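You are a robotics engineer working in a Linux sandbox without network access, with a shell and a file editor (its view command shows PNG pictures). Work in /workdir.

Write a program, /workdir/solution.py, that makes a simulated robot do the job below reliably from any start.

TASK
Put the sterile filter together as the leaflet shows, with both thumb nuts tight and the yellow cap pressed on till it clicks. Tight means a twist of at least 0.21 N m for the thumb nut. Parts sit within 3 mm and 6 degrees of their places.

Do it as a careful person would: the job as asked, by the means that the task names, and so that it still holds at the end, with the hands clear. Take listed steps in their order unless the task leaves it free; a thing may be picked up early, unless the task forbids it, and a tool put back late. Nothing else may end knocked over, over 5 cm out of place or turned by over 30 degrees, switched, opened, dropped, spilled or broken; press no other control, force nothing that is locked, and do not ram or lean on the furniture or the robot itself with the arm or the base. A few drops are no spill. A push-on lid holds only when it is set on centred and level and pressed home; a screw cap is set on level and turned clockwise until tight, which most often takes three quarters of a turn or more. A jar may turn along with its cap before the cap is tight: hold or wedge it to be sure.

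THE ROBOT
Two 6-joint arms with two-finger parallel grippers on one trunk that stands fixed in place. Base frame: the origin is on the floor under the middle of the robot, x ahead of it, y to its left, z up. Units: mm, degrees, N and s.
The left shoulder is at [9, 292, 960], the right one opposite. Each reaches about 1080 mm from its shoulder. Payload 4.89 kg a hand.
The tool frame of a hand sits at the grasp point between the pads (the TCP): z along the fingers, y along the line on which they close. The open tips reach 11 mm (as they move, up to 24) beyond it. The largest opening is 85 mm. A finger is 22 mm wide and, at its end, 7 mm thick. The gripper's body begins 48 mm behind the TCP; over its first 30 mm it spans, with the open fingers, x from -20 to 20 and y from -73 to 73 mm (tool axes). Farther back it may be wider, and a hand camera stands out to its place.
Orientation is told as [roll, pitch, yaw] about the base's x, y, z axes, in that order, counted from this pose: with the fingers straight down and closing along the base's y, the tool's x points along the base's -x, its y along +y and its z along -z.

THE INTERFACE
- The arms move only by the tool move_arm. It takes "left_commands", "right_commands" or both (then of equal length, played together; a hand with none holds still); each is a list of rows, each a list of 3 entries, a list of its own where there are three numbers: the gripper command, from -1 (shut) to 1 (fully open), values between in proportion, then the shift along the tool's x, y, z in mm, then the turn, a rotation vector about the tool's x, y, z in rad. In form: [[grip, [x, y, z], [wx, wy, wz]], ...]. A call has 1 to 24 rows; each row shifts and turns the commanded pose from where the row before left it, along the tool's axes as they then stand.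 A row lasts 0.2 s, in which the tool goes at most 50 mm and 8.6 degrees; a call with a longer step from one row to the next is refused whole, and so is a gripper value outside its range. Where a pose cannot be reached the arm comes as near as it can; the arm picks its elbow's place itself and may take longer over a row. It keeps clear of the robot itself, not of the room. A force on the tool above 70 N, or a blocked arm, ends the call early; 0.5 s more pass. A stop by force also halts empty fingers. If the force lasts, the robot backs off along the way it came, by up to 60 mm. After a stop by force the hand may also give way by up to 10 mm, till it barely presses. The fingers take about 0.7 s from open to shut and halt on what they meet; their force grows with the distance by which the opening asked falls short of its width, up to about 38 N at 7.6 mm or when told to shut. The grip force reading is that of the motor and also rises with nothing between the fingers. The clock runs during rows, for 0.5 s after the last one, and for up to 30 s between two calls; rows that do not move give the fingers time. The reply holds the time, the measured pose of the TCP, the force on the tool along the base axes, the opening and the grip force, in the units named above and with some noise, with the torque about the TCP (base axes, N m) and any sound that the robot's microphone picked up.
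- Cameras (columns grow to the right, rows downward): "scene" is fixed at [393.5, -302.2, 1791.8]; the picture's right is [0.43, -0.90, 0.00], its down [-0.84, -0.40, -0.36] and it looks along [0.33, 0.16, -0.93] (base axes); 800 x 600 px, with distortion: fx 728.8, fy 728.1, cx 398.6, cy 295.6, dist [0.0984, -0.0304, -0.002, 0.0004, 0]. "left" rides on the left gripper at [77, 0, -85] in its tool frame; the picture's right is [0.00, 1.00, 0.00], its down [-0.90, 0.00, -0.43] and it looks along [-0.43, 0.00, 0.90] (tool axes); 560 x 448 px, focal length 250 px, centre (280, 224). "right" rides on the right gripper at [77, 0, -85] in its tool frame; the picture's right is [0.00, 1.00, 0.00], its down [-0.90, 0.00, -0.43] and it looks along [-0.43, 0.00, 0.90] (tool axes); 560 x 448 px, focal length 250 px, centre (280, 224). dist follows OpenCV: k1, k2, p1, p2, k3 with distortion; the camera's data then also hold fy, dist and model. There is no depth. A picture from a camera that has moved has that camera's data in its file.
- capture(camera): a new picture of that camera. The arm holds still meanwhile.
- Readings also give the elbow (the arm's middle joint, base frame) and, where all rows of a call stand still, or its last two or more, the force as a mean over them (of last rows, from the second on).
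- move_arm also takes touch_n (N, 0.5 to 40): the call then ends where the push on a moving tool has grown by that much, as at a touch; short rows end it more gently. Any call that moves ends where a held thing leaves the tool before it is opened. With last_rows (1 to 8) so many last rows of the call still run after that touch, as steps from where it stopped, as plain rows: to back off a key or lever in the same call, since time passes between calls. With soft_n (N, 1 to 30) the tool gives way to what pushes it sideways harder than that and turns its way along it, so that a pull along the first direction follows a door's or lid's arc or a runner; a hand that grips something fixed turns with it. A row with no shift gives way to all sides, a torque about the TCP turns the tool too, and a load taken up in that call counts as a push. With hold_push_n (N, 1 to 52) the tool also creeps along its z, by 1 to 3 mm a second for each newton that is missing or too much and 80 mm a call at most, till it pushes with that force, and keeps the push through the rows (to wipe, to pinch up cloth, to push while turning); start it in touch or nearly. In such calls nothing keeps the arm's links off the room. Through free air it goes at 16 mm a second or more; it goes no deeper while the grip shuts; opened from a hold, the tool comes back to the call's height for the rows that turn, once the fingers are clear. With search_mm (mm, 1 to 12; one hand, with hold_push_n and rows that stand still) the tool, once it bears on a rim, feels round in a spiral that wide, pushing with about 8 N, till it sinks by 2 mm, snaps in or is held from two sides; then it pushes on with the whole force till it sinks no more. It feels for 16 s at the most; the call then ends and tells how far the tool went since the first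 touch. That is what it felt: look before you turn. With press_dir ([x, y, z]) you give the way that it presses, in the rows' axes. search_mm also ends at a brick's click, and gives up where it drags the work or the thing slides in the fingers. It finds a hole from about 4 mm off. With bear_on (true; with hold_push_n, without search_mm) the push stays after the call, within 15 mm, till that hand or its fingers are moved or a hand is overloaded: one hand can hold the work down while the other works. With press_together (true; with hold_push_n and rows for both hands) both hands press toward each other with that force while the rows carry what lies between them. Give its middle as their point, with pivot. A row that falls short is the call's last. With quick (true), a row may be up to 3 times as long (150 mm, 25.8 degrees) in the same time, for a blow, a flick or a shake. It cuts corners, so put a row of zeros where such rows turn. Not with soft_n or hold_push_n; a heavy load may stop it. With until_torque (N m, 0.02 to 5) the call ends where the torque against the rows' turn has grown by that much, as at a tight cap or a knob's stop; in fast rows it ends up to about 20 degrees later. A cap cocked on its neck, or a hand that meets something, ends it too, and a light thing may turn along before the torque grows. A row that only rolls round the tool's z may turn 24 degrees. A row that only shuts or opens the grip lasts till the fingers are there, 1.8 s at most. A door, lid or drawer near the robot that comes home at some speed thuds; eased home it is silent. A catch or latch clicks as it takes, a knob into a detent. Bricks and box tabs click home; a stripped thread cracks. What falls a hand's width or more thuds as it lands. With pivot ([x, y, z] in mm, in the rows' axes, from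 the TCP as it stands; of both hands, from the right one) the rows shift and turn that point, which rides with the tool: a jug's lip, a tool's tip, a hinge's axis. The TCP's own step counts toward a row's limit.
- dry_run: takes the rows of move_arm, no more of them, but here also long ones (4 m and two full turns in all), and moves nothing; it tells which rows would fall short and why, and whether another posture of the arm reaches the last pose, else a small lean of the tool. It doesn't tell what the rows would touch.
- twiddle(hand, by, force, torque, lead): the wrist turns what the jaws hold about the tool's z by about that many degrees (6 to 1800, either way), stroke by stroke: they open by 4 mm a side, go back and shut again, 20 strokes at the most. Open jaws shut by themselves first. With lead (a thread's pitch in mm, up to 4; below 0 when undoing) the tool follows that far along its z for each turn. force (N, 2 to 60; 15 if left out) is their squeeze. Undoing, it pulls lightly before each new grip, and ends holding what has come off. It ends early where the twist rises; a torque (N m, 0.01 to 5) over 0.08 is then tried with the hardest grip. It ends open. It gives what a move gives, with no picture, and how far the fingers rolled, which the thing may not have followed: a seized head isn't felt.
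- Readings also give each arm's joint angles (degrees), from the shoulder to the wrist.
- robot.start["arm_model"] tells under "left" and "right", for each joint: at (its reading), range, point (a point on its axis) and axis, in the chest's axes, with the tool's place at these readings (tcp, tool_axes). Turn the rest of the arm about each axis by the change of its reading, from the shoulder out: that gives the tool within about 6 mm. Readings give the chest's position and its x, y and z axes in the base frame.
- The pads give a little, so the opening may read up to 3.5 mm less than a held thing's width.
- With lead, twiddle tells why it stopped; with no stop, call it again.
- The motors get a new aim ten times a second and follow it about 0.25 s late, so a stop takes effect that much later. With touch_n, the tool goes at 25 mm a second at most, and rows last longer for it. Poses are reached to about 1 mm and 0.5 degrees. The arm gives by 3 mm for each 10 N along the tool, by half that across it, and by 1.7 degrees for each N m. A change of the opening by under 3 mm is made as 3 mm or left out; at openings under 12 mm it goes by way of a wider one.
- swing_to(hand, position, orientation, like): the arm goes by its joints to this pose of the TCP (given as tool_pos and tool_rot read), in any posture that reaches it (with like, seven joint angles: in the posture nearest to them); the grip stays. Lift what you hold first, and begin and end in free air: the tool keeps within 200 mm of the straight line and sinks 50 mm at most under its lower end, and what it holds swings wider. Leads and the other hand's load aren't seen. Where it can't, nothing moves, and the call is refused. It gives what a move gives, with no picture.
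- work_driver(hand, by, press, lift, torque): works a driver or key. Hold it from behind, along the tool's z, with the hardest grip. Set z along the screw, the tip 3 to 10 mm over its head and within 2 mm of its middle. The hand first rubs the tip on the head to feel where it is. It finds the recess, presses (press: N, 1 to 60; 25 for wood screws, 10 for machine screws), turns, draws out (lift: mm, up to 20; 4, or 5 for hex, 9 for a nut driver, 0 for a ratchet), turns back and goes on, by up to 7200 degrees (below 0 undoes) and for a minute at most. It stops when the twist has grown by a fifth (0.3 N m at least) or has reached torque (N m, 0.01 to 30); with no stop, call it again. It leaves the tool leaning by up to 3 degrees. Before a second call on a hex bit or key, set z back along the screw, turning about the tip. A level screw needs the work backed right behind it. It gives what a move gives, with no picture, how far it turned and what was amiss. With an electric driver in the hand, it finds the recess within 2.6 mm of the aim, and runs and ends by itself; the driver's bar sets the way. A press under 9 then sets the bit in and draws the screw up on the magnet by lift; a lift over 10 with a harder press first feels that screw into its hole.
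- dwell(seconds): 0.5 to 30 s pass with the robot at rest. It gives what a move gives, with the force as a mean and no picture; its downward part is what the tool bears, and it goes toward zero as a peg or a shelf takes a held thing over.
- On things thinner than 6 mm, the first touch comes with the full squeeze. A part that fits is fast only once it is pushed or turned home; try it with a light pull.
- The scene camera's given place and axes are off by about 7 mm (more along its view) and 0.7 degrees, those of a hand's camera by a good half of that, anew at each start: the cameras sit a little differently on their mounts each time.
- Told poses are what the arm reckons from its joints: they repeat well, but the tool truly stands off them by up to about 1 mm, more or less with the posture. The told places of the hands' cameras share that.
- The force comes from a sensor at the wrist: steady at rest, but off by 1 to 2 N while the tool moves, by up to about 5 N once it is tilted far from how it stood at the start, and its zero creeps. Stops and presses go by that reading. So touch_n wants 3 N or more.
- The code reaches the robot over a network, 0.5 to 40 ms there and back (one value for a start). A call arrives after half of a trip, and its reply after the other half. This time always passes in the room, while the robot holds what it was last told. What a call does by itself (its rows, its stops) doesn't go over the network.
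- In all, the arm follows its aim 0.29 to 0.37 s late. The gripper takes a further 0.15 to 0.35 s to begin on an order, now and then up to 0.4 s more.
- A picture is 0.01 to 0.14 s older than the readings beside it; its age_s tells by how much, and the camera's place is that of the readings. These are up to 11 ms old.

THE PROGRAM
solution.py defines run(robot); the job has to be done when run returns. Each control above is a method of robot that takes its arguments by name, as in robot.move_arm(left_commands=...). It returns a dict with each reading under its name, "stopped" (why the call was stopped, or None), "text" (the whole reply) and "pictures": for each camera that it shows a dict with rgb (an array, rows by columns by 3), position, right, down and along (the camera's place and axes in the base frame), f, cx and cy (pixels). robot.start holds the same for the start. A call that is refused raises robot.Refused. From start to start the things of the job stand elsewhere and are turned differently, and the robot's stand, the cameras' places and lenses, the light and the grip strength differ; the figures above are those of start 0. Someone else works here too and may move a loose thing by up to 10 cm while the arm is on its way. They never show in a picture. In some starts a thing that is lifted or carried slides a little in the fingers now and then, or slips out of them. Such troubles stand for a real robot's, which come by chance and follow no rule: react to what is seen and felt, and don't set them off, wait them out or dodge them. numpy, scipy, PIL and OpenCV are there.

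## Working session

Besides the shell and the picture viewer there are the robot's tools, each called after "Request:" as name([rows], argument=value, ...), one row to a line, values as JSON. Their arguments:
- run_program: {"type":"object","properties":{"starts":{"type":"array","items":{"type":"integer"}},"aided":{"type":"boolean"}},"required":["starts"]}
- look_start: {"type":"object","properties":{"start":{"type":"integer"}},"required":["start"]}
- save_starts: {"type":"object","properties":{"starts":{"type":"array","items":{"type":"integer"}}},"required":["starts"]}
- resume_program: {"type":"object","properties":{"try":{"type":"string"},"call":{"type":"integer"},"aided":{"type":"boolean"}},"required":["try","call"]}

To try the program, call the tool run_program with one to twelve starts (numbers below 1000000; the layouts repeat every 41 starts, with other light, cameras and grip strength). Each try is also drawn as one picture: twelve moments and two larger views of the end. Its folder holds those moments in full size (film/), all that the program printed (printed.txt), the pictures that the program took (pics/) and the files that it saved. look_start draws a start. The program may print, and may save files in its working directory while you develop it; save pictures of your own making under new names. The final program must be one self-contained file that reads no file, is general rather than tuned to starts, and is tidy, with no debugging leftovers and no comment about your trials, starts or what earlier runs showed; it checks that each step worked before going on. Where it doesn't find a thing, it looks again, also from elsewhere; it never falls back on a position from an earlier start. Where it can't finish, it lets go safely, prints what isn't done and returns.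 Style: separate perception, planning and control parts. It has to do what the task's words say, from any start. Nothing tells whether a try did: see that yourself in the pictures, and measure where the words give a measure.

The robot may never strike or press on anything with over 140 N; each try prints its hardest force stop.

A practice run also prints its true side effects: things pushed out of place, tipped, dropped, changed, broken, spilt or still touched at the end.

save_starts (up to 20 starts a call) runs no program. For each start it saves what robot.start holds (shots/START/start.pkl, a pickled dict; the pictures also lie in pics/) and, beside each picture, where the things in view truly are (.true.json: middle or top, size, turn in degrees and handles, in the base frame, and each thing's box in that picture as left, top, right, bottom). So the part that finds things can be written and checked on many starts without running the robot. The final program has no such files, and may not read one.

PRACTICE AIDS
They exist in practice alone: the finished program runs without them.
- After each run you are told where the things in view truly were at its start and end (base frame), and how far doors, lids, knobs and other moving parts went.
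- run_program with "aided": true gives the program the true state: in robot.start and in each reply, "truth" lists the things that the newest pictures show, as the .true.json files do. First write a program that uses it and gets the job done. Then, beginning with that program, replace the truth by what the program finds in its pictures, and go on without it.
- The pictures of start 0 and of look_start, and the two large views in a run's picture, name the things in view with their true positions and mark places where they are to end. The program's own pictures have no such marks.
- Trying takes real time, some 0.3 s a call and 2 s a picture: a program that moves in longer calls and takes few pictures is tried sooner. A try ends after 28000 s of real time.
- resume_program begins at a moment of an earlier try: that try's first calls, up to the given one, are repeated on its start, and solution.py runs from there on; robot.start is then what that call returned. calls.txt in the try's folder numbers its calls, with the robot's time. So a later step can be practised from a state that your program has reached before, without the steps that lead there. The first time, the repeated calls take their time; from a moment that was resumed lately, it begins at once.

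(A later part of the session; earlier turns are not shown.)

```bash
cd /workdir && cat src/a_head.py src/b_view.py src/c_find.py
```

```text
"""Puts the sterile filter together.

Perception turns hand-camera pictures into poses, planning finds grasps and
collision-free ways, control moves the arms, and the job strings the steps together.
Units are mm, degrees, N and N m; heights of the filter count from the table top.
"""
import heapq
import itertools
from contextlib import suppress
from dataclasses import dataclass, field, replace
from functools import partial

import cv2
import numpy as np
from scipy import ndimage
from scipy.optimize import least_squares
from scipy.spatial import ConvexHull
from scipy.spatial.transform import Rotation


# ======================================================================================
# Dimensions
# ======================================================================================

@dataclass(frozen=True)
class Kind:
    """The shape and look of a part, and where it is seated."""
    name: str
    width: float        # across the fingers; the diameter of a round part
    length: float
    height: float       # of the main body
    colour: str
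    seat: float         # height of its underside in the finished filter

    @property
    def is_round(self):
        return self.length == self.width


BASE = Kind("base", 100, 160, 14, "metal", 0)
DISC = Kind("support disc", 46, 46, 14, "beige", 40)
RING = Kind("membrane ring", 56, 56, 14, "blue", 48)
BARREL = Kind("barrel", 56, 56, 55, "metal", 57)
SEAL = Kind("seal", 54, 54, 14, "red", 109)
PLATE = Kind("head plate", 56, 148, 10, "metal", 123)
NUT = Kind("thumb nut", 30, 30, 16, "black", 133)
CAP = Kind("cap", 20, 20, 18, "yellow", 139)
ORDER = (DISC, RING, BARREL, SEAL, PLATE, NUT, NUT, CAP)
REVERSIBLE = (DISC, RING)
# How far a part goes over or into its mate before it rests, and how far it is then screwed or pressed on.
LEAD_IN = {DISC: 3, RING: 6, BARREL: 5, SEAL: 3, PLATE: 24, NUT: 7, CAP: 10}
SEAT_TRAVEL = {NUT: 7, CAP: 2}

CUP_RADIUS, CUP_HEIGHT = 31.0, 43.0
DRAIN_RADIUS, DRAIN_HEIGHT = 3.5, 40.0
STUD_OFFSET, STUD_HEIGHT, COLLAR_RADIUS = 60.0, 147.0, 8.0
PLATE_CHAMFER, NIPPLE_HEIGHT = 12.0, 28.0
THREAD_PITCH, THREAD_START = 1.25, 140.0
LEAFLET_WIDTH, LEAFLET_DEPTH, LEAFLET_HEIGHT, LEAFLET_LEAN = 420.0, 193.0, 265.0, 135.0
BENCH_HEIGHT = 740.0    # the standard height; the true one is measured with the camera

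CAMERA_PLACE = np.array([77.0, 0.0, -83.6])
CAMERA_AXES = np.array([[0, -0.90259, -0.4305], [1, 0, 0], [0, -0.4305, 0.90259]])
UP = np.array([0.0, 0.0, 1.0])


class Trouble(Exception):
    """A step did not work, but may if it is tried again."""


class Hopeless(Exception):
    """The job cannot be finished."""


def about_z(degrees):
    c, s = np.cos(np.radians(degrees)), np.sin(np.radians(degrees))
    return np.array([[c, -s, 0], [s, c, 0], [0, 0, 1]])


def wrapped(degrees, period=360):
    return (degrees + period / 2) % period - period / 2


def fingertip_reach(opening):
    """How far the fingertips stand out beyond the TCP at this opening."""
    return np.sqrt(57.15 ** 2 - (opening / 2 - 5) ** 2) - 32.85


def box_corners(xs, ys, zs):
    return np.array(list(itertools.product(xs, ys, zs)), float)


def circle(radius, height, count=48):
    angles = np.arange(count) * 2 * np.pi / count
    return np.c_[radius * np.cos(angles), radius * np.sin(angles), np.full(count, height)]


def bounding_planes(corners):
    """The planes that touch a convex solid on its faces and along its sharp edges."""
    hull = ConvexHull(corners)
    faces = hull.equations[:, :3]
    edges = (faces[:, None] + faces[hull.neighbors]).reshape(-1, 3)
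    lengths = np.linalg.norm(edges, axis=1, keepdims=True)
    normals = np.unique(np.r_[faces, (edges / lengths)[lengths[:, 0] < 1.9]].round(4) + 0.0, axis=0)
    return np.c_[normals, -(corners @ normals.T).max(axis=0)]


def height_over(planes, points):
    """How far points lie outside a convex solid, given by its bounding planes."""
    return (points @ planes[:, :3].T + planes[:, 3]).max(axis=-1)


@dataclass
class Frame:
    """A rigid pose. A part's frame sits under its middle, with x along its length."""
    origin: np.ndarray
    axes: np.ndarray = field(default_factory=lambda: np.eye(3))

    @staticmethod
    def upright(x, y, z, yaw=0.0):
        return Frame(np.array([x, y, z], float), about_z(yaw))

    @property
    def yaw(self):
        return np.degrees(np.arctan2(self.axes[1, 0], self.axes[0, 0]))

    def outer(self, points):
        return np.asarray(points, float) @ self.axes.T + self.origin

    def inner(self, points):
        return (np.asarray(points, float) - self.origin) @ self.axes

    def inverse(self):
        return Frame(-self.origin @ self.axes, self.axes.T)

    def __matmul__(self, other):
        return Frame(self.outer(other.origin), self.axes @ other.axes)

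    def nudged(self, step):
        """Shifted by step[:3] and turned by step[3:], both in its own axes."""
        turn = Rotation.from_rotvec(np.radians(step[3:])).as_matrix()
        return self @ Frame(np.asarray(step[:3], float), turn)


# ======================================================================================
# Perception
# ======================================================================================

TABLE_GREENNESS = 0.12  # by how much the table is greener than grey, in log colour


def ramp(value, zero, one):
    return np.clip((value - zero) / (one - zero), 0, 1)


def sample(image, pixels):
    return ndimage.map_coordinates(image, [pixels[..., 1], pixels[..., 0]], order=1, mode="constant")


def look_up(image, pixels):
    """Like sample, but coarser and quicker, for a 2-D array of pixels."""
    return cv2.remap(image, np.clip(pixels, -9, 9999).astype(np.float32), None, cv2.INTER_LINEAR)


class Camera:
    """A hand camera: how it truly sits on its hand, and how it renders the table's green."""

    def __init__(self):
        self.error = np.zeros(6)
        self.calibrated = False
        self.table_hue = None

    def mount(self, error=None):
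        return Frame(CAMERA_PLACE, CAMERA_AXES).nudged(self.error if error is None else error)


class View:
    """A picture from a hand camera, with its geometry and colour maps."""

    def __init__(self, camera, picture, tcp, opening):
        self.camera, self.opening = camera, opening
        self.rgb = np.asarray(picture["rgb"])
        self.focal, self.centre = picture["f"], np.array([picture["cx"], picture["cy"]])
        told = np.array([picture["right"], picture["down"], picture["along"]]).T
        axes = Rotation.from_matrix(told @ CAMERA_AXES.T).as_matrix()
        self.tool = Frame(np.array(tcp, float), axes)
        self._read_colours()

    def eye(self, error=None):
        return self.tool @ self.camera.mount(error)

    def project(self, points, error=None):
        local = self.eye(error).inner(points)
        return self.centre + self.focal * local[..., :2] / np.maximum(local[..., 2:], 1.0)

    def scale(self, point):
        """Pixels per mm at a point."""
        return self.focal / max(self.eye().inner(point)[2], 1.0)

    def clear(self, solids=()):
        """1 where neither the hand nor any of these convex solids is in the picture."""
        hand = [self.tool.outer(box) for box in hand_boxes(self.opening)]
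        return self._outside(hand, 2 if self.camera.calibrated else 12) * self._outside(solids, 2)

    def _outside(self, solids, margin):
        mask = np.ones(self.rgb.shape[:2], np.uint8)
        for corners in solids:
            pixels = np.clip(self.project(corners), -20000, 20000)
            cv2.fillConvexPoly(mask, cv2.convexHull(pixels.round().astype(np.int32)), 0)
        return np.float32(cv2.erode(mask, np.ones((3, 3)), iterations=margin))

    def from_above(self, images, grid, height):
        """The images as they fall on a grid of (x, y) places at this height."""
        pixels = self.project(np.dstack([grid, np.full(grid.shape[:2], height)]))
        return [look_up(image, pixels) for image in images]

    def _read_colours(self):
        """Greenness, warmth and brightness against the table's, which takes out the colour cast."""
        red, green, blue = cv2.split(np.log(cv2.GaussianBlur(self.rgb.astype(np.float32), (0, 0), 1) + 8))
        hue = np.dstack([green - (red + blue) / 2, red - blue])
        light = (red + green + blue) / 3
        hues = hue[self.clear() > 0][::7]
        table = self.camera.table_hue
        if table is None:
            table = np.median(hues[abs(hues[:, 0] - np.percentile(hues[:, 0], 91)) < 0.02], axis=0)
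        for _ in range(3):
            alike = (abs(hues - table) < (0.04, 0.08)).all(axis=1)
            if alike.mean() > 0.03:
                table = np.median(hues[alike], axis=0)
        if self.camera.table_hue is None:
            self.camera.table_hue = table
        self.table_hue = table
        self.greenness, self.warmth = cv2.split(hue - table)
        weight = cv2.resize(self.likeness("green"), None, fx=0.125, fy=0.125, interpolation=cv2.INTER_AREA) ** 4
        coarse = cv2.resize(light, weight.shape[::-1], interpolation=cv2.INTER_AREA)
        overall = (weight * coarse).sum() / (weight.sum() + 1e-6)
        nearby = ((cv2.GaussianBlur(weight * coarse, (0, 0), 3) + 0.01 * overall)
                  / (cv2.GaussianBlur(weight, (0, 0), 3) + 0.01))
        self.table_light = cv2.resize(nearby, light.shape[::-1])
        self.brightness = light - self.table_light

    def likeness(self, colour):
        """How much each pixel is of this colour, from 0 to 1."""
        greenness, warmth = self.greenness, self.warmth
        if colour == "green":
            return ramp(greenness, -0.09, -0.035) * ramp(greenness, 0.25, 0.15) * ramp(abs(warmth), 0.24, 0.14)
        if colour == "metal":
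            return ramp(greenness, -0.035, -0.09) * ramp(abs(warmth), 0.24, 0.14) * ramp(self.brightness, -0.8, -0.55)
        if colour == "black":
            return ramp(greenness, -0.02, -0.07) * ramp(abs(warmth), 0.4, 0.25) * ramp(self.brightness, -0.4, -0.7)
        if colour == "beige":
            return (ramp(warmth, 0.12, 0.24) * ramp(warmth, 0.8, 0.6) * ramp(greenness, -0.2, -0.12)
                    * ramp(self.brightness, -0.7, -0.4))
        if colour == "blue":
            return ramp(warmth, -0.12, -0.3)
        if colour == "red":
            return ramp(warmth, 0.5, 0.8) * ramp(greenness, -0.2, -0.32)
        return ramp(warmth, 0.6, 0.9) * ramp(greenness, -0.08, 0.04)

    def edges(self, speckled):
        """Two maps that hold the cosine and sine of twice the direction across each edge, faint or strong.

        For a speckled thing only changes of hue count.
        """
        image = np.log(self.rgb + np.float32(20))
        image = cv2.GaussianBlur(np.dstack([np.clip(self.warmth, -0.1, 0.3)] * 3) if speckled else image, (0, 0), 0.8)
        dy, dx = np.gradient(image, axis=(0, 1))
        xx, yy, xy = (cv2.GaussianBlur((a * b).mean(axis=2), (0, 0), 0.7) for a, b in ((dx, dx), (dy, dy), (dx, dy)))
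        strength = np.sqrt(xx + yy)
        around = cv2.GaussianBlur(strength, (0, 0), 3) + 0.5 * np.median(strength)
        return np.dstack([xx - yy, 2 * xy]) / (2 * strength * around + 1e-9)[..., None]

    def contrast(self, colour):
        """A map that drops by about 1 across the outline of a thing of this colour.

        It is linear in the pixel values, so blur does not shift the outline.
        """
        cast, warm = self.table_hue[0] - TABLE_GREENNESS, self.table_hue[1] / 2 + 0.01
        mix = {"metal": (4.2, -8.4, 4.2), "black": (-0.55, -0.55, -0.55), "beige": (3.5, -1.5, -2),
               "blue": (-0.5, -1, 1.5), "red": (1.2, -1.2, 0), "yellow": (0.8, 0, -0.8)}[colour]
        balanced = np.float32(mix * np.exp([-warm, -cast, warm]))
        return ((self.rgb + np.float32(8)) @ balanced) * np.exp(-self.table_light)


def hand_boxes(opening):
    """Convex solids, in the tool frame, that cover the hand as its own camera sees it."""
    tip, half = fingertip_reach(opening), opening / 2
    boxes = [box_corners((-20, 20), (-32, 32), (-85, -52))]
    for side in (-1, 1):
        pad = box_corners((-11, 11), (side * half, side * (half + 8)), (tip - 38, tip))
        back = box_corners((-11, 11), (side * (half + 15),), (tip - 38, tip - 8))
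        knuckle = box_corners((-15, 15), (side * half, side * (half + 31)), (tip - 60, tip - 40))
        root = box_corners((-20, 20), (side * 4, side * 60), (-85,))
        boxes += [np.r_[pad, back], np.r_[knuckle, root]]
    return boxes


def polygon(kind):
    """The corners of a part as seen from above, counter-clockwise."""
    if kind.is_round:
        return circle(kind.width / 2, 0, 16)[:, :2]
    x, y = kind.length / 2, kind.width / 2
    cut = PLATE_CHAMFER if kind is PLATE else 0
    half = [(x, y - cut), (x - cut, y), (cut - x, y), (-x, y - cut)] if cut else [(x, y), (-x, y)]
    return np.r_[half, -np.array(half)]


def prism(corners, low, high):
    return np.r_[np.c_[corners, np.full(len(corners), low)], np.c_[corners, np.full(len(corners), high)]]


def post(radius, low, high, x=0.0):
    return prism(circle(radius, 0, 12)[:, :2] + (x, 0), low, high)


def lowest_point(kind, frame):
    return frame.outer(prism(polygon(kind), 0, kind.height))[:, 2].min()


def displacement(kind, before, after):
    """How far a part, or an end of a long one, has moved between two frames."""
    turn = 0 if kind.is_round else np.linalg.norm(np.cross(before.axes[:, 0], after.axes[:, 0]))
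    return np.linalg.norm(after.origin - before.origin) + turn * kind.length / 2


def plan_grid(low, high, step):
    xs, ys = (np.arange(low[i], high[i] + step, step) for i in (0, 1))
    return np.dstack(np.meshgrid(xs, ys, indexing="ij"))


def depth_outside(kind, points):
    """How far points in a part's frame lie outside its footprint; below 0 inside it."""
    if kind.is_round:
        return np.hypot(points[..., 0], points[..., 1]) - kind.width / 2
    return box_distance(abs(points[..., :2]) - (kind.length / 2, kind.width / 2))


def box_distance(excess):
    """The distance from a box, given by how much a point exceeds it along each axis."""
    return np.linalg.norm(np.maximum(excess, 0), axis=-1) + np.minimum(excess.max(axis=-1), 0)


def mean_under(image, seen, stencil, least_seen):
    """The mean of the seen part of an image under a stencil, at each place."""
    stencil = np.float32(stencil / stencil.sum())
    total, share = (cv2.filter2D(layer, -1, stencil, borderType=cv2.BORDER_CONSTANT) for layer in (image * seen, seen))
    return total / np.maximum(share, least_seen)


def spot(view, kind, low, high, underside, hidden=()):
    """Likely places of an upright part between two corners (x, y), as (score, frame), best first."""
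    step = 2.0 if kind.is_round else 3.0
    grid = plan_grid(np.subtract(low, kind.length), np.add(high, kind.length), step)
    green = view.likeness("green")
    own = 1 - green if kind is BASE else view.likeness(kind.colour)
    height = underside + kind.height * (1 if kind.colour == "metal" else 0.55)
    own, green, seen = view.from_above([own, green, view.clear(hidden)], grid, height)
    if kind is RING:
        own = cv2.dilate(own, np.ones((3, 3)))
    span = step * np.ceil((np.hypot(kind.length, kind.width) / 2 + 16) / step)
    around = plan_grid((-span, -span), (span, span), step)
    yaws = [0] if kind.is_round else range(0, 180, 4)
    scores = []
    for yaw in yaws:
        outside = depth_outside(kind, around @ about_z(yaw)[:2, :2])
        body, border = outside < -1, (outside > 2) & (outside < 13)
        if kind in (RING, BARREL):
            body, border = body & (outside > -8), border | (outside < -13)
        match = mean_under(own, seen, body, 0.7) - mean_under(own, seen, border, 0.4)
        scores.append(match * ramp(mean_under(green, seen, border, 0.4), -0.2, 0.4))
    best, turn = np.max(scores, axis=0), np.argmax(scores, axis=0)
    peaks = (best == ndimage.maximum_filter(best, int(kind.width / step))) & (best > 0.45)
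    peaks &= ((grid >= low) & (grid <= high)).all(axis=2)
    found = [(best[i, j], Frame.upright(*grid[i, j], underside, yaws[turn[i, j]])) for i, j in np.argwhere(peaks)]
    return sorted(found, key=lambda item: -item[0])


# The rims that make a part's outline, as (inset from its footprint, height): the top one, and the
# lower one that shows on the near side or, of the barrel, the bore. The edges are rounded.
RIMS = {BASE: [(0, 14)], PLATE: [(-0.4, 9.4)], BARREL: [(-0.2, 54.3), (9.1, 53.8)],
        DISC: [(0.2, 13.7), (0.7, 0.9)], RING: [(0.2, 14), (1, 0.6)], SEAL: [(0.5, 13), (1.4, 2.8)],
        NUT: [(0, 14.5), (0, 6.4)], CAP: [(0.7, 16.3), (0.5, 0.5)]}


def perimeter(kind):
    """Points round a part's footprint and the way out of it there."""
    if kind.is_round:
        return circle(kind.width / 2, 0), circle(1, 0)
    corners = np.c_[polygon(kind), np.zeros(len(polygon(kind)))]
    points, normals = [], []
    for a, b in zip(corners, np.roll(corners, -1, axis=0)):
        length = np.linalg.norm(b - a)
        for share in np.linspace(4, length - 4, int(length / 4)) / length:
            points.append(a + (b - a) * share)
            normals.append(np.cross(b - a, UP) / length)
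    return np.array(points), np.array(normals)


def outline(kind, eye):
    """Points on a part's outline and the way out of it there, in the part's frame.

    Upright metal faces mirror the table, so metal parts show only the outline of their top.
    """
    edge, normals = perimeter(kind)
    rims = [edge - inset * normals + height * UP for inset, height in RIMS[kind]]
    if kind is BARREL:
        return np.concatenate(rims), np.r_[normals, -normals]
    near_side = ((eye - edge) * normals).sum(axis=1, keepdims=True) > 0
    return np.where(near_side, rims[-1], rims[0]), normals


@dataclass
class Fit:
    frame: Frame
    support: float      # the share of the visible outline that lies on an edge in the picture
    visible: float      # the share of the outline that is visible
    doubt: np.ndarray   # the standard error of each fitted quantity


def fit_outline(views, kind, frame, hidden=(), free=None, reach=6.0, stiffness=0.02):
    """Moves a part's frame along the free axes of Frame.nudged till its outline lies on the edges."""
    free = free or ((0, 1) if kind.is_round else (0, 1, 5))
    moves = np.eye(6)[list(free)]
    layers = [(view, cv2.GaussianBlur(view.contrast(kind.colour), (0, 0), 0.7), view.clear(hidden)) for view in views]
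    total = np.zeros(len(free))
    finest = 1.5 if views[0].camera.calibrated else 4.0
    for window in np.geomspace(reach, finest, 5).tolist() + [finest] * 3:
        slopes, offsets, weights, seen = (np.concatenate(column) for column in zip(
            *(edge_offsets(*layer, kind, frame, moves, window) for layer in layers)))
        weights = weights / (1 + (2 * offsets / window) ** 2)
        normal = slopes.T @ (slopes * weights[:, None]) + np.eye(len(free)) * stiffness
        step = np.linalg.solve(normal, slopes.T @ (weights * offsets) * 1.3 - stiffness * total)
        total += step
        frame = frame.nudged(step @ moves)
    support = ((weights > 0.3) & (abs(offsets) < 0.6 * finest)).sum() / max(seen.sum(), 1)
    return Fit(frame, support, seen.mean(), np.sqrt(np.diag(np.linalg.inv(normal))))


def edge_offsets(view, contrast, clear, kind, frame, moves, window):
    """For each outline point: its pixel shift per move, the way to the edge, the edge's strength, its visibility."""
    points, normals = outline(kind, frame.inner(view.eye().origin))
    pixels = view.project(frame.outer(points))
    along = view.project(frame.outer(points + 0.1 * np.cross(UP, normals))) - pixels
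    along /= np.linalg.norm(along, axis=1, keepdims=True) + 1e-9
    out = along[:, ::-1] * (-1, 1)
    steps = np.arange(-np.ceil(2.5 * window), np.ceil(2.5 * window) + 0.1, 0.5)
    lines = pixels[:, None] + steps[:, None] * out[:, None]
    profile = np.mean([sample(contrast, lines + side * along[:, None]) for side in (-2, -1, 0, 1, 2)], axis=0)
    middles = (steps[1:] + steps[:-1]) / 2
    drop = np.maximum(-np.diff(profile), 0)
    near = np.exp(-0.5 * (middles / window) ** 2)
    offsets = (drop ** 2 * near) @ middles / ((drop ** 2) @ near + 1e-9)
    seen = np.all([sample(clear, pixels + side * out) > 0.99 for side in (-3, 0, 3)], axis=0)
    strength = ramp(-np.diff(profile) @ near, 0.12, 0.45) * seen
    slopes = [((view.project(frame.nudged(0.1 * move).outer(points)) - pixels) * out).sum(axis=1) / 0.1
              for move in moves]
    return np.array(slopes).T, offsets, strength, seen


def leaflet_corners(frame):
    profile = [(0, 0), (LEAFLET_LEAN, LEAFLET_HEIGHT), (LEAFLET_DEPTH, 0)]
    return frame.outer([(x, side * LEAFLET_WIDTH / 2, z) for x, z in profile for side in (-1, 1)])


def find_table(views, height):
    """The table's two corners (x, y) and the frame under the middle of the leaflet's front edge."""
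    step = 4.0
    grid = plan_grid((300, -1000), (1500, 600), step)
    greens, seen = np.swapaxes([view.from_above([view.likeness("green") * view.clear(), view.clear()], grid, height)
                                for view in views], 0, 1)
    green = cv2.morphologyEx(np.uint8(greens.max(axis=0) > 0.6), cv2.MORPH_OPEN, np.ones((3, 3)))
    count, labels, stats, _ = cv2.connectedComponentsWithStats(green)
    green = np.float32(labels == 1 + stats[1:, cv2.CC_STAT_AREA].argmax()) if count > 1 else green
    agreed = green * (greens.sum(axis=0) > 0.6 * seen.sum(axis=0))
    if agreed.sum() * step ** 2 < 300 ** 2:
        raise Trouble("the green table is not in view")
    # Most views show the front and right edges, while the leaflet hides the back one from many.
    low, high = (grid[tuple(np.flatnonzero(mask.sum(axis=axis) * step > 60)[end] for axis in (1, 0))]
                 for mask, end in ((agreed, 0), (green, -1)))

    on_table = np.float32(((grid >= low) & (grid <= high)).all(axis=2))
    around = plan_grid((-280, -280), (280, 280), step)
    best = (0.5, None)
    for yaw in range(-30, 31, 2):
        local = around @ about_z(yaw)[:2, :2]
        outside = box_distance(abs(local - (30, 0)) - (30, LEAFLET_WIDTH / 2))
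        border = (outside > 0) & (outside < 16) & (local[..., 0] < 60)
        body = (outside < 0) & (outside > -16)
        score = (mean_under(green, on_table, border, 0.8) - mean_under(green, on_table, body, 0.8)) * on_table
        if score.max() > best[0]:
            best = (score.max(), Frame.upright(*grid.reshape(-1, 2)[score.argmax()], height, yaw))
    return low, high, best[1]


def find_drain(view, base, hidden):
    """The pixel of the dark drain hole in the middle of the base's cup, or None."""
    expected = base.outer([0, 0, DRAIN_HEIGHT])
    grid = plan_grid(expected[:2] - 12, expected[:2] + 12, 0.25)
    grey, seen = view.from_above([view.rgb.mean(axis=2, dtype=np.float32), view.clear(hidden)], grid, expected[2])
    if seen.min() < 0.99:
        return None
    centre = grid.reshape(-1, 2)[(cv2.GaussianBlur(grey, (0, 0), 7) - cv2.GaussianBlur(grey, (0, 0), 18)).argmin()]
    for _ in range(3):
        radius = np.linalg.norm(grid - centre, axis=2)
        floor, hole = np.median(grey[abs(radius - DRAIN_RADIUS - 3) < 1]), np.median(grey[radius < 1.5])
        if hole > 0.8 * floor:
            return None
        darkness = ramp((floor - grey) / (floor - hole), 0.3, 0.75) * (radius < DRAIN_RADIUS + 2.5)
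        centre = np.tensordot(darkness, grid) / darkness.sum()
    return view.project([*centre, expected[2]])


def calibrate(camera, sightings, points_known):
    """Sets the camera's mounting error from (view, point, pixel) sightings.

    Returns how far the points truly lie from where they were thought, and each miss in pixels.
    """
    spread = np.repeat([4.0, 0.4, 0.01 if points_known else 20.0], 3)
    noise = 0.6 if points_known else 0.2

    def residuals(values):
        misses = [view.project(point + values[6:], values[:6]) - pixel for view, point, pixel in sightings]
        return np.r_[np.ravel(misses) / noise, values / spread]

    solution = least_squares(residuals, np.zeros(9), x_scale=spread)
    solution = least_squares(residuals, solution.x, x_scale=spread, loss="cauchy", f_scale=2.5)
    camera.error, camera.calibrated = solution.x[:6], True
    return solution.x[6:], np.linalg.norm(solution.fun[:-9].reshape(-1, 2), axis=1) * noise
```

```bash
cd /workdir && cat src/c_pose.py src/d_world.py
```

```text
# The circular edges of a round part, as (radius, height, which way the face looks). The first two
# bound its body. Holes have a negative radius.
CIRCLES = {DISC: [(22.7, 13.7, 1), (22.7, 0.3, -1)],
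           RING: [(27.7, 13.7, 1), (27.7, 0.3, -1), (-23.5, 11.5, 1), (-23.5, 2.5, -1)],
           BARREL: [(27.8, 54.5, 1), (27.8, 5, -1), (23, 0, -1), (-19.7, 54, 1), (-19, 0, -1)],
           SEAL: [(26.6, 13, 1), (26.6, 3, -1), (18.5, 0, -1), (-9.5, 13.5, 1), (-9.5, 0, -1)],
           NUT: [(14.9, 15.2, 1), (14.9, 6.2, -1), (7.5, 0, -1), (-3.6, 14.5, 1), (-4.2, 0.5, -1)],
           CAP: [(9.6, 16.3, 1), (9.6, 0.5, -1), (7.5, 18, 1), (-5.3, 0.8, -1)]}


def edge_model(kind, faces):
    """Points on the edges of these faces, the face's and the side's normals, and how far from behind they show."""
    if not kind.is_round:
        points, normals = perimeter(kind)
        return points + kind.height * UP, np.tile(UP, (len(points), 1)), normals, np.ones(len(points))
    rows = []
    for index, (radius, height, face) in enumerate(CIRCLES[kind]):
        overhang = 2 if index < 2 else 0.5 * (radius > 0)
        rows += [(abs(radius) * way + height * UP, face * UP, np.sign(radius) * way, overhang)
                 for way in circle(1, 0, 28) if face in faces]
    return tuple(map(np.array, zip(*rows)))


def in_front(solids, eye, point):
    """Those of the convex solids that may hide a thing at this point from the eye."""
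    both = np.c_[np.r_[eye, 1], np.r_[point, 1]]
    heights = [bounding_planes(solid) @ both for solid in solids]
    return [solid for solid, over in zip(solids, heights) if over.min(axis=1).max() < 0 < over[:, 1].max()]


def agreement(view, layers, model, middles, axes, slack):
    """For each pose of an edge model: how many points show, lie along edges, and have the right colour."""
    points, face, side, overhang = model
    probes = np.concatenate([points, points + 0.2 * np.cross(face, side), points - 1.2 * (face + side)])
    at, beside, inside = np.split(view.project(probes @ axes.transpose(0, 2, 1) + middles[:, None]), 3, axis=1)
    blur = slack * min(view.scale(middles[0]), 3) / 2
    layers = cv2.GaussianBlur(layers, (0, 0), blur)
    cosine, sine, _, clear = cv2.split(look_up(layers, at))
    sight = (view.eye().origin - middles)[:, None] @ axes - points
    on_face, on_side = ((sight * normal).sum(axis=2) / np.linalg.norm(sight, axis=2) for normal in (face, side))
    shows = ramp(np.maximum(on_face, np.minimum(on_side, on_face + overhang)), 0, 0.2) * ramp(clear, 0.6, 1)
    angle = 2 * np.arctan2(*(beside - at).transpose(2, 0, 1))
    edge = (cosine * np.cos(angle) - sine * np.sin(angle)) * np.hypot(1, blur)
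    colour = ramp(look_up(layers, inside)[..., 2], 0, 0.5)
    return np.sum([shows, shows * edge, shows * colour], axis=2)


def fit_pose(views, kind, starts, solids, spread, faces=(1, -1), free=range(6)):
    """A part's frame, from a random search round these frames, and whether the pictures bear it out."""
    middle, brood = kind.height / 2 * UP, 40
    points, *normals = edge_model(kind, faces)
    middles, axes = np.array([start.outer(middle) for start in starts]), np.array([start.axes for start in starts])
    layers = [np.dstack([view.edges(kind is DISC), view.likeness(kind.colour),
                         view.clear(in_front(solids, view.eye().origin, middles[0]))]) for view in views]
    colour_weight = 0.1 if kind.colour == "metal" else 0.7
    random = np.random.default_rng(0)
    for step in np.geomspace(spread, 0.15, 24):
        moves = random.normal(0, step, (len(middles), brood, 6)) * np.linspace(0, 1, brood)[:, None] ** 0.5
        moves *= np.isin(range(6), free)
        turns = Rotation.from_rotvec(moves[..., 3:].reshape(-1, 3) * 2 / (kind.width, kind.length, kind.length))
        middles = np.repeat(middles, brood, axis=0) + moves[..., :3].reshape(-1, 3)
        axes = np.repeat(axes, brood, axis=0) @ turns.as_matrix()
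        shown, on_edge, in_colour = sum(agreement(view, layer, (points - middle, *normals), middles, axes, step)
                                        for view, layer in zip(views, layers))
        scores = (on_edge - 0.25 * shown - colour_weight * (shown - in_colour)).reshape(-1, brood)
        kept = np.argsort(-scores.max(axis=1))[:max(8, int(0.9 * len(scores)))]
        best = brood * kept + scores.argmax(axis=1)[kept]
        middles, axes = middles[best], axes[best]
    edge_share, colour_share = np.array([on_edge, in_colour])[:, best[0]] / max(shown[best[0]], 15 * len(views))
    borne_out = edge_share > 0.36 and (kind.colour == "metal" or colour_share > 0.6)
    dbg("pose", kind.name, len(views), middles[0], axes[0][:, 2], "%.2f %.2f" % (edge_share, colour_share), borne_out)
    return Frame(middles[0] - axes[0] @ middle, axes[0]), borne_out


def measure_held(view, kind, held):
    """The frame, in the tool's, of an upright hand's load that may have slid down; and whether it is borne out."""
    slides = np.linspace(0, min(kind.height, 21), 8)
    starts = [view.tool @ Frame(held.origin + slide * UP, held.axes) for slide in slides]
    frame, borne_out = fit_pose([view], kind, starts, [], 1.5, free=(2,) if kind.is_round else range(6))
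    if kind.colour != "metal":
        frame = fit_outline([view], kind, frame, free=(2,), reach=8).frame
    dbg("held", kind.name, (view.tool.inverse() @ frame).origin - held.origin, borne_out)
    return view.tool.inverse() @ frame, borne_out


def turned_over(kind, frame):
    """The frame of a round part whose body fills the same room the other way up."""
    (_, top, _), (_, bottom, _) = CIRCLES[kind][:2]
    return frame @ Frame((top + bottom) * UP, np.diag([1.0, -1, -1]))


def find_pose(views, kind, middle, solids):
    """The frame of a part that lies any way up with its middle near this point, or None."""
    if kind.is_round:
        turns = [(0, 0), (0, 180), *itertools.product(range(0, 360, 45), (45, 90, 135))]
    else:
        turns = [(yaw, 0) for yaw in range(0, 180, 8)]
    starts = [Frame(middle - axes[:, 2] * kind.height / 2, axes)
              for axes in Rotation.from_euler("ZY", turns, degrees=True).as_matrix()]
    frame, borne_out = fit_pose(views, kind, starts, solids, kind.length / 8)
    if kind in REVERSIBLE:
        frame = frame if frame.axes[2, 2] > 0 else turned_over(kind, frame)
    elif kind.is_round:
        frame, borne_out = fit_pose(views, kind, [frame, turned_over(kind, frame)] * 4, solids, 2.0)
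    return frame if borne_out else None


def colour_blobs(views, kind, places, backdrop, hidden):
    """Those of the places at which several views show a patch of a part's colour and size, best first."""
    votes, counts = np.zeros((2, len(places)))
    for view in views:
        clear = view.clear(hidden)
        likeness = view.likeness(kind.colour) * clear * (1 - view.clear(backdrop))
        size = kind.width * view.focal / (view.eye().origin[2] - places[:, 2].min())
        if kind is RING:
            likeness = cv2.morphologyEx(likeness, cv2.MORPH_CLOSE, np.ones((int(size) | 1,) * 2))
        patch = cv2.GaussianBlur(likeness, (0, 0), size / 5) - cv2.GaussianBlur(likeness, (0, 0), size)
        pixels = view.project(places)
        votes += np.maximum(sample(patch, pixels), 0)
        counts += sample(clear, pixels)
    scores, blobs = votes / (counts + 1), []
    while len(blobs) < 3 and scores.max() > 0.2:
        blobs.append(places[scores.argmax()])
        dbg("blob", kind.name, blobs[-1], "%.2f" % scores.max())
        scores[np.linalg.norm(places - blobs[-1], axis=1) < kind.width + 15] = 0
    return blobs


LEAST_SCORE = {BASE: 0.6, PLATE: 0.72, RING: 0.45}


@dataclass(eq=False)
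class Part:
    kind: Kind
    frame: Frame = None     # None while it is in a hand or its place is unknown
    offset: float = 0.0     # of its seat along the base
    fitted: bool = False
    tumbled: bool = False   # it may lie any way up, or on other things

    def features(self):
        """The convex solids that stand out above the main body, in the part's frame."""
        if self.kind is PLATE:
            return [post(11, 10, NIPPLE_HEIGHT)]
        if self.kind is BASE:
            nozzle = box_corners((-5, 5), (-54, 54), (22, 34))
            studs = [post(COLLAR_RADIUS, 14, STUD_HEIGHT, x) for x in (-STUD_OFFSET, STUD_OFFSET)]
            return studs + [post(CUP_RADIUS, 14, CUP_HEIGHT), nozzle]
        return []

    def shape(self):
        return [prism(polygon(self.kind), 0, self.kind.height)] + self.features()


class World:
    """What is known of the table and the things on it."""

    def __init__(self):
        self.height = BENCH_HEIGHT
        self.low = self.high = self.leaflet = None
        self.base = Part(BASE)
        self.parts = [Part(kind) for kind in ORDER]
        self.plate = self.parts[ORDER.index(PLATE)]
        for nut, side in zip((part for part in self.parts if part.kind is NUT), (-1, 1)):
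            nut.offset = side * STUD_OFFSET

    def placed(self):
        return [part for part in [self.base] + self.parts if part.frame is not None]

    def loose(self):
        return [part for part in self.parts if part.frame is not None and not part.fitted]

    def solids(self, *without):
        """The things on the table as convex solids."""
        solids = [part.frame.outer(solid) for part in self.placed() if part not in without for solid in part.shape()]
        return solids + ([] if self.leaflet is None else [leaflet_corners(self.leaflet)])

    def studs(self):
        return [self.base.frame.outer(stud) for stud in self.base.features()[:2]]

    def to_open_edges(self, points):
        """How far points lie from the two edges of the table that no wall guards."""
        return np.stack([points[..., 0] - self.low[0], self.high[1] - points[..., 1]], axis=-1)

    def seat(self, part):
        return self.base.frame @ Frame.upright(part.offset, 0, part.kind.seat)

    def map_table(self, views):
        self.low, self.high, self.leaflet = find_table(views, self.height)

    def measure(self, part, views, frame, reach=6.0):
        """The fit of a part that stands on the table near this frame."""
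        hidden = self.solids(part) + [frame.outer(solid) for solid in part.features()]
        return fit_outline(views, part.kind, frame, hidden, reach=reach)

    def sight(self, part, views, near=None, within=140.0):
        """The frame of a part that stands on the table in any of these views, or None."""
        low, high = self.low - 2, self.high + 2
        if near is not None:
            low, high = np.maximum(low, near.origin[:2] - within), np.minimum(high, near.origin[:2] + within)
        leaflet = self.solids(*self.placed())
        others = [other for other in self.placed() if other is not part and not other.fitted]
        best = (0.0, None)
        for view in views if (low < high).all() else []:
            for score, frame in spot(view, part.kind, low, high, self.height, leaflet)[:4]:
                taken = any(depth_outside(other.kind, other.frame.inner(frame.origin)) < 5 for other in others)
                if taken or score < LEAST_SCORE.get(part.kind, 0.6):
                    continue
                fit = self.measure(part, [view], frame)
                merit = score + fit.support * fit.visible + 0.3 * min(view.scale(frame.origin), 1.0)
                if near is not None:
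                    merit -= np.linalg.norm(frame.origin[:2] - near.origin[:2]) / 300
                if fit.support > 0.55 and fit.visible > 0.4 and merit > best[0]:
                    best = (merit, fit.frame)
        return best[1]

    def seek(self, part, views):
        """Points at which a tumbled part may lie, on the table or on the filter, likeliest first."""
        grid = plan_grid(self.low, self.high, 4).reshape(-1, 2)
        on_table = np.c_[grid, np.full(len(grid), self.height)]
        on_base = on_table[depth_outside(BASE, self.base.frame.inner(on_table)) < 10]
        places = np.concatenate([(on_table if z < 30 else on_base) + z * UP for z in range(9, 165, 6)])
        unlike = [other for other in self.placed() if other is part or other.kind.colour != part.kind.colour]
        backdrop = [box_corners(*np.c_[self.low + 8, self.high - 8], [self.height]),
                    self.base.frame.outer(prism(polygon(BASE), 0, STUD_HEIGHT))]
        blobs = colour_blobs(views, part.kind, places, backdrop, self.solids(*unlike))
        standing, middle = self.sight(part, views), part.kind.height / 2 * UP
        return ([standing.outer(middle)] if standing else []) + blobs + [self.seat(part).outer(middle)]

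    def has_room_for(self, part, frame):
        """Whether a part could be at this frame: over the table, and not inside another thing but at its seat."""
        middle = part.kind.height / 2 * UP
        free = all(height_over(bounding_planes(solid), frame.outer(middle)) > -2 for solid in self.solids(part))
        at_seat = np.linalg.norm(frame.outer(middle) - self.seat(part).outer(middle)) < 25
        return lowest_point(part.kind, frame) > self.height - 6 and (free or at_seat)

    def note_pose(self, part, frame):
        """Takes in where a part was seen: on its seat, upright on the table, or neither."""
        kind, seat = part.kind, self.seat(part)
        top = seat.inner(frame.outer(kind.height * UP)) - kind.height * UP
        cocked = np.hypot(*frame.axes[2, :2] * (kind.length, kind.width)) / 2
        level = frame.axes[2, 2] > np.cos(np.radians(14)) and cocked < 5
        turned = 0 if kind.is_round else wrapped(frame.yaw - seat.yaw, 180)
        travel = SEAT_TRAVEL.get(kind, 0)
        over_table = lowest_point(kind, frame) - self.height
        part.fitted = level and np.hypot(*top[:2]) < 2.8 and -4.5 < top[2] < travel + 4.5 and abs(turned) < 4
        part.tumbled = not part.fitted and not (level and over_table < 3)
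        dbg("noted", kind.name, top, "%.1f %.1f" % (cocked, over_table), part.fitted, part.tumbled)
        if part.fitted:
            part.frame = seat @ Frame(np.clip(top[2], 0, travel) * UP)
        elif part.tumbled:
            part.frame = Frame(frame.origin - over_table * (over_table < 3) * UP, frame.axes)
        else:
            part.frame = Frame.upright(*frame.outer(kind.height * UP)[:2], self.height, frame.yaw)

    def calibrate_on_base(self, views):
        """Calibrates the views' camera and measures the table's height. False if the views disagree."""
        base, sightings = self.base, []
        drain = base.frame.outer([0, 0, DRAIN_HEIGHT])
        for view in views:
            frame = base.frame if view.camera.calibrated else self.sight(base, [view], base.frame)
            pixel = frame and find_drain(view, frame, [frame.outer(stud) for stud in base.features()[:2]])
            if pixel is not None:
                sightings.append((view, drain, pixel))
        if len(sightings) < 6:
            return False
        shift, misses = calibrate(views[0].camera, sightings, points_known=False)
        dbg("calib", len(views), misses, drain + shift, views[0].camera.error)
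        if (misses < 0.6).sum() < max(6, len(misses) - 2):
            return False
        self.height += shift[2]
        base.frame = self.measure(base, views, Frame(base.frame.origin + shift, base.frame.axes)).frame
        return True

    def calibrate_on_parts(self, views):
        """Calibrates the views' camera on things that the other camera has measured."""
        sightings = []
        for view, part in itertools.product(views, self.placed()):
            seen, top = self.sight(part, [view], part.frame, within=28), part.kind.height * UP
            if seen is not None:
                sightings.append((view, part.frame.origin + top, view.project(seen.origin + top)))
        calibrate(views[0].camera, sightings, points_known=True)

    def track(self, view, *without):
        """Follows the loose parts that this view shows well; those that are gone become unknown."""
        for part in self.loose():
            if part not in without and view.scale(part.frame.origin) > 0.7:
                fit = self.measure(part, [view], part.frame)
                if fit.visible > 0.85 and fit.support < 0.25:
                    part.frame = self.sight(part, [view], part.frame)

    def measure_filter(self, views, hidden=()):
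        base = self.base
        hidden = [*hidden, *self.solids(base), *map(base.frame.outer, base.features())]
        return fit_outline(views, BASE, base.frame, hidden, stiffness=0.5)

    def filter_has_moved(self, view, load_corners):
        fit = self.measure_filter([view], [load_corners])
        dbg("moved?", "%.1f %.2f %.2f" % (displacement(BASE, self.base.frame, fit.frame), fit.support, fit.visible))
        return fit.visible > 0.2 and (fit.support < 0.6 or displacement(BASE, self.base.frame, fit.frame) > 3)

    def follow_filter(self, views):
        """Corrects the filter's place. False if it is not about where it was."""
        fit = self.measure_filter(views)
        dbg("filter", fit.frame.origin[:2], "%.2f %.2f %.2f" % (fit.frame.yaw, fit.support, fit.visible), fit.doubt)
        there = fit.support > 0.7 and fit.doubt.max() < 0.7
        if there:
            self.move_filter(fit.frame)
        return there

    def move_filter(self, frame):
        before = self.base.frame
        self.base.frame = Frame.upright(*frame.origin, before.yaw + wrapped(frame.yaw - before.yaw, 180))
        for part in self.parts:
            if part.fitted:
                part.frame = self.base.frame @ before.inverse() @ part.frame
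```

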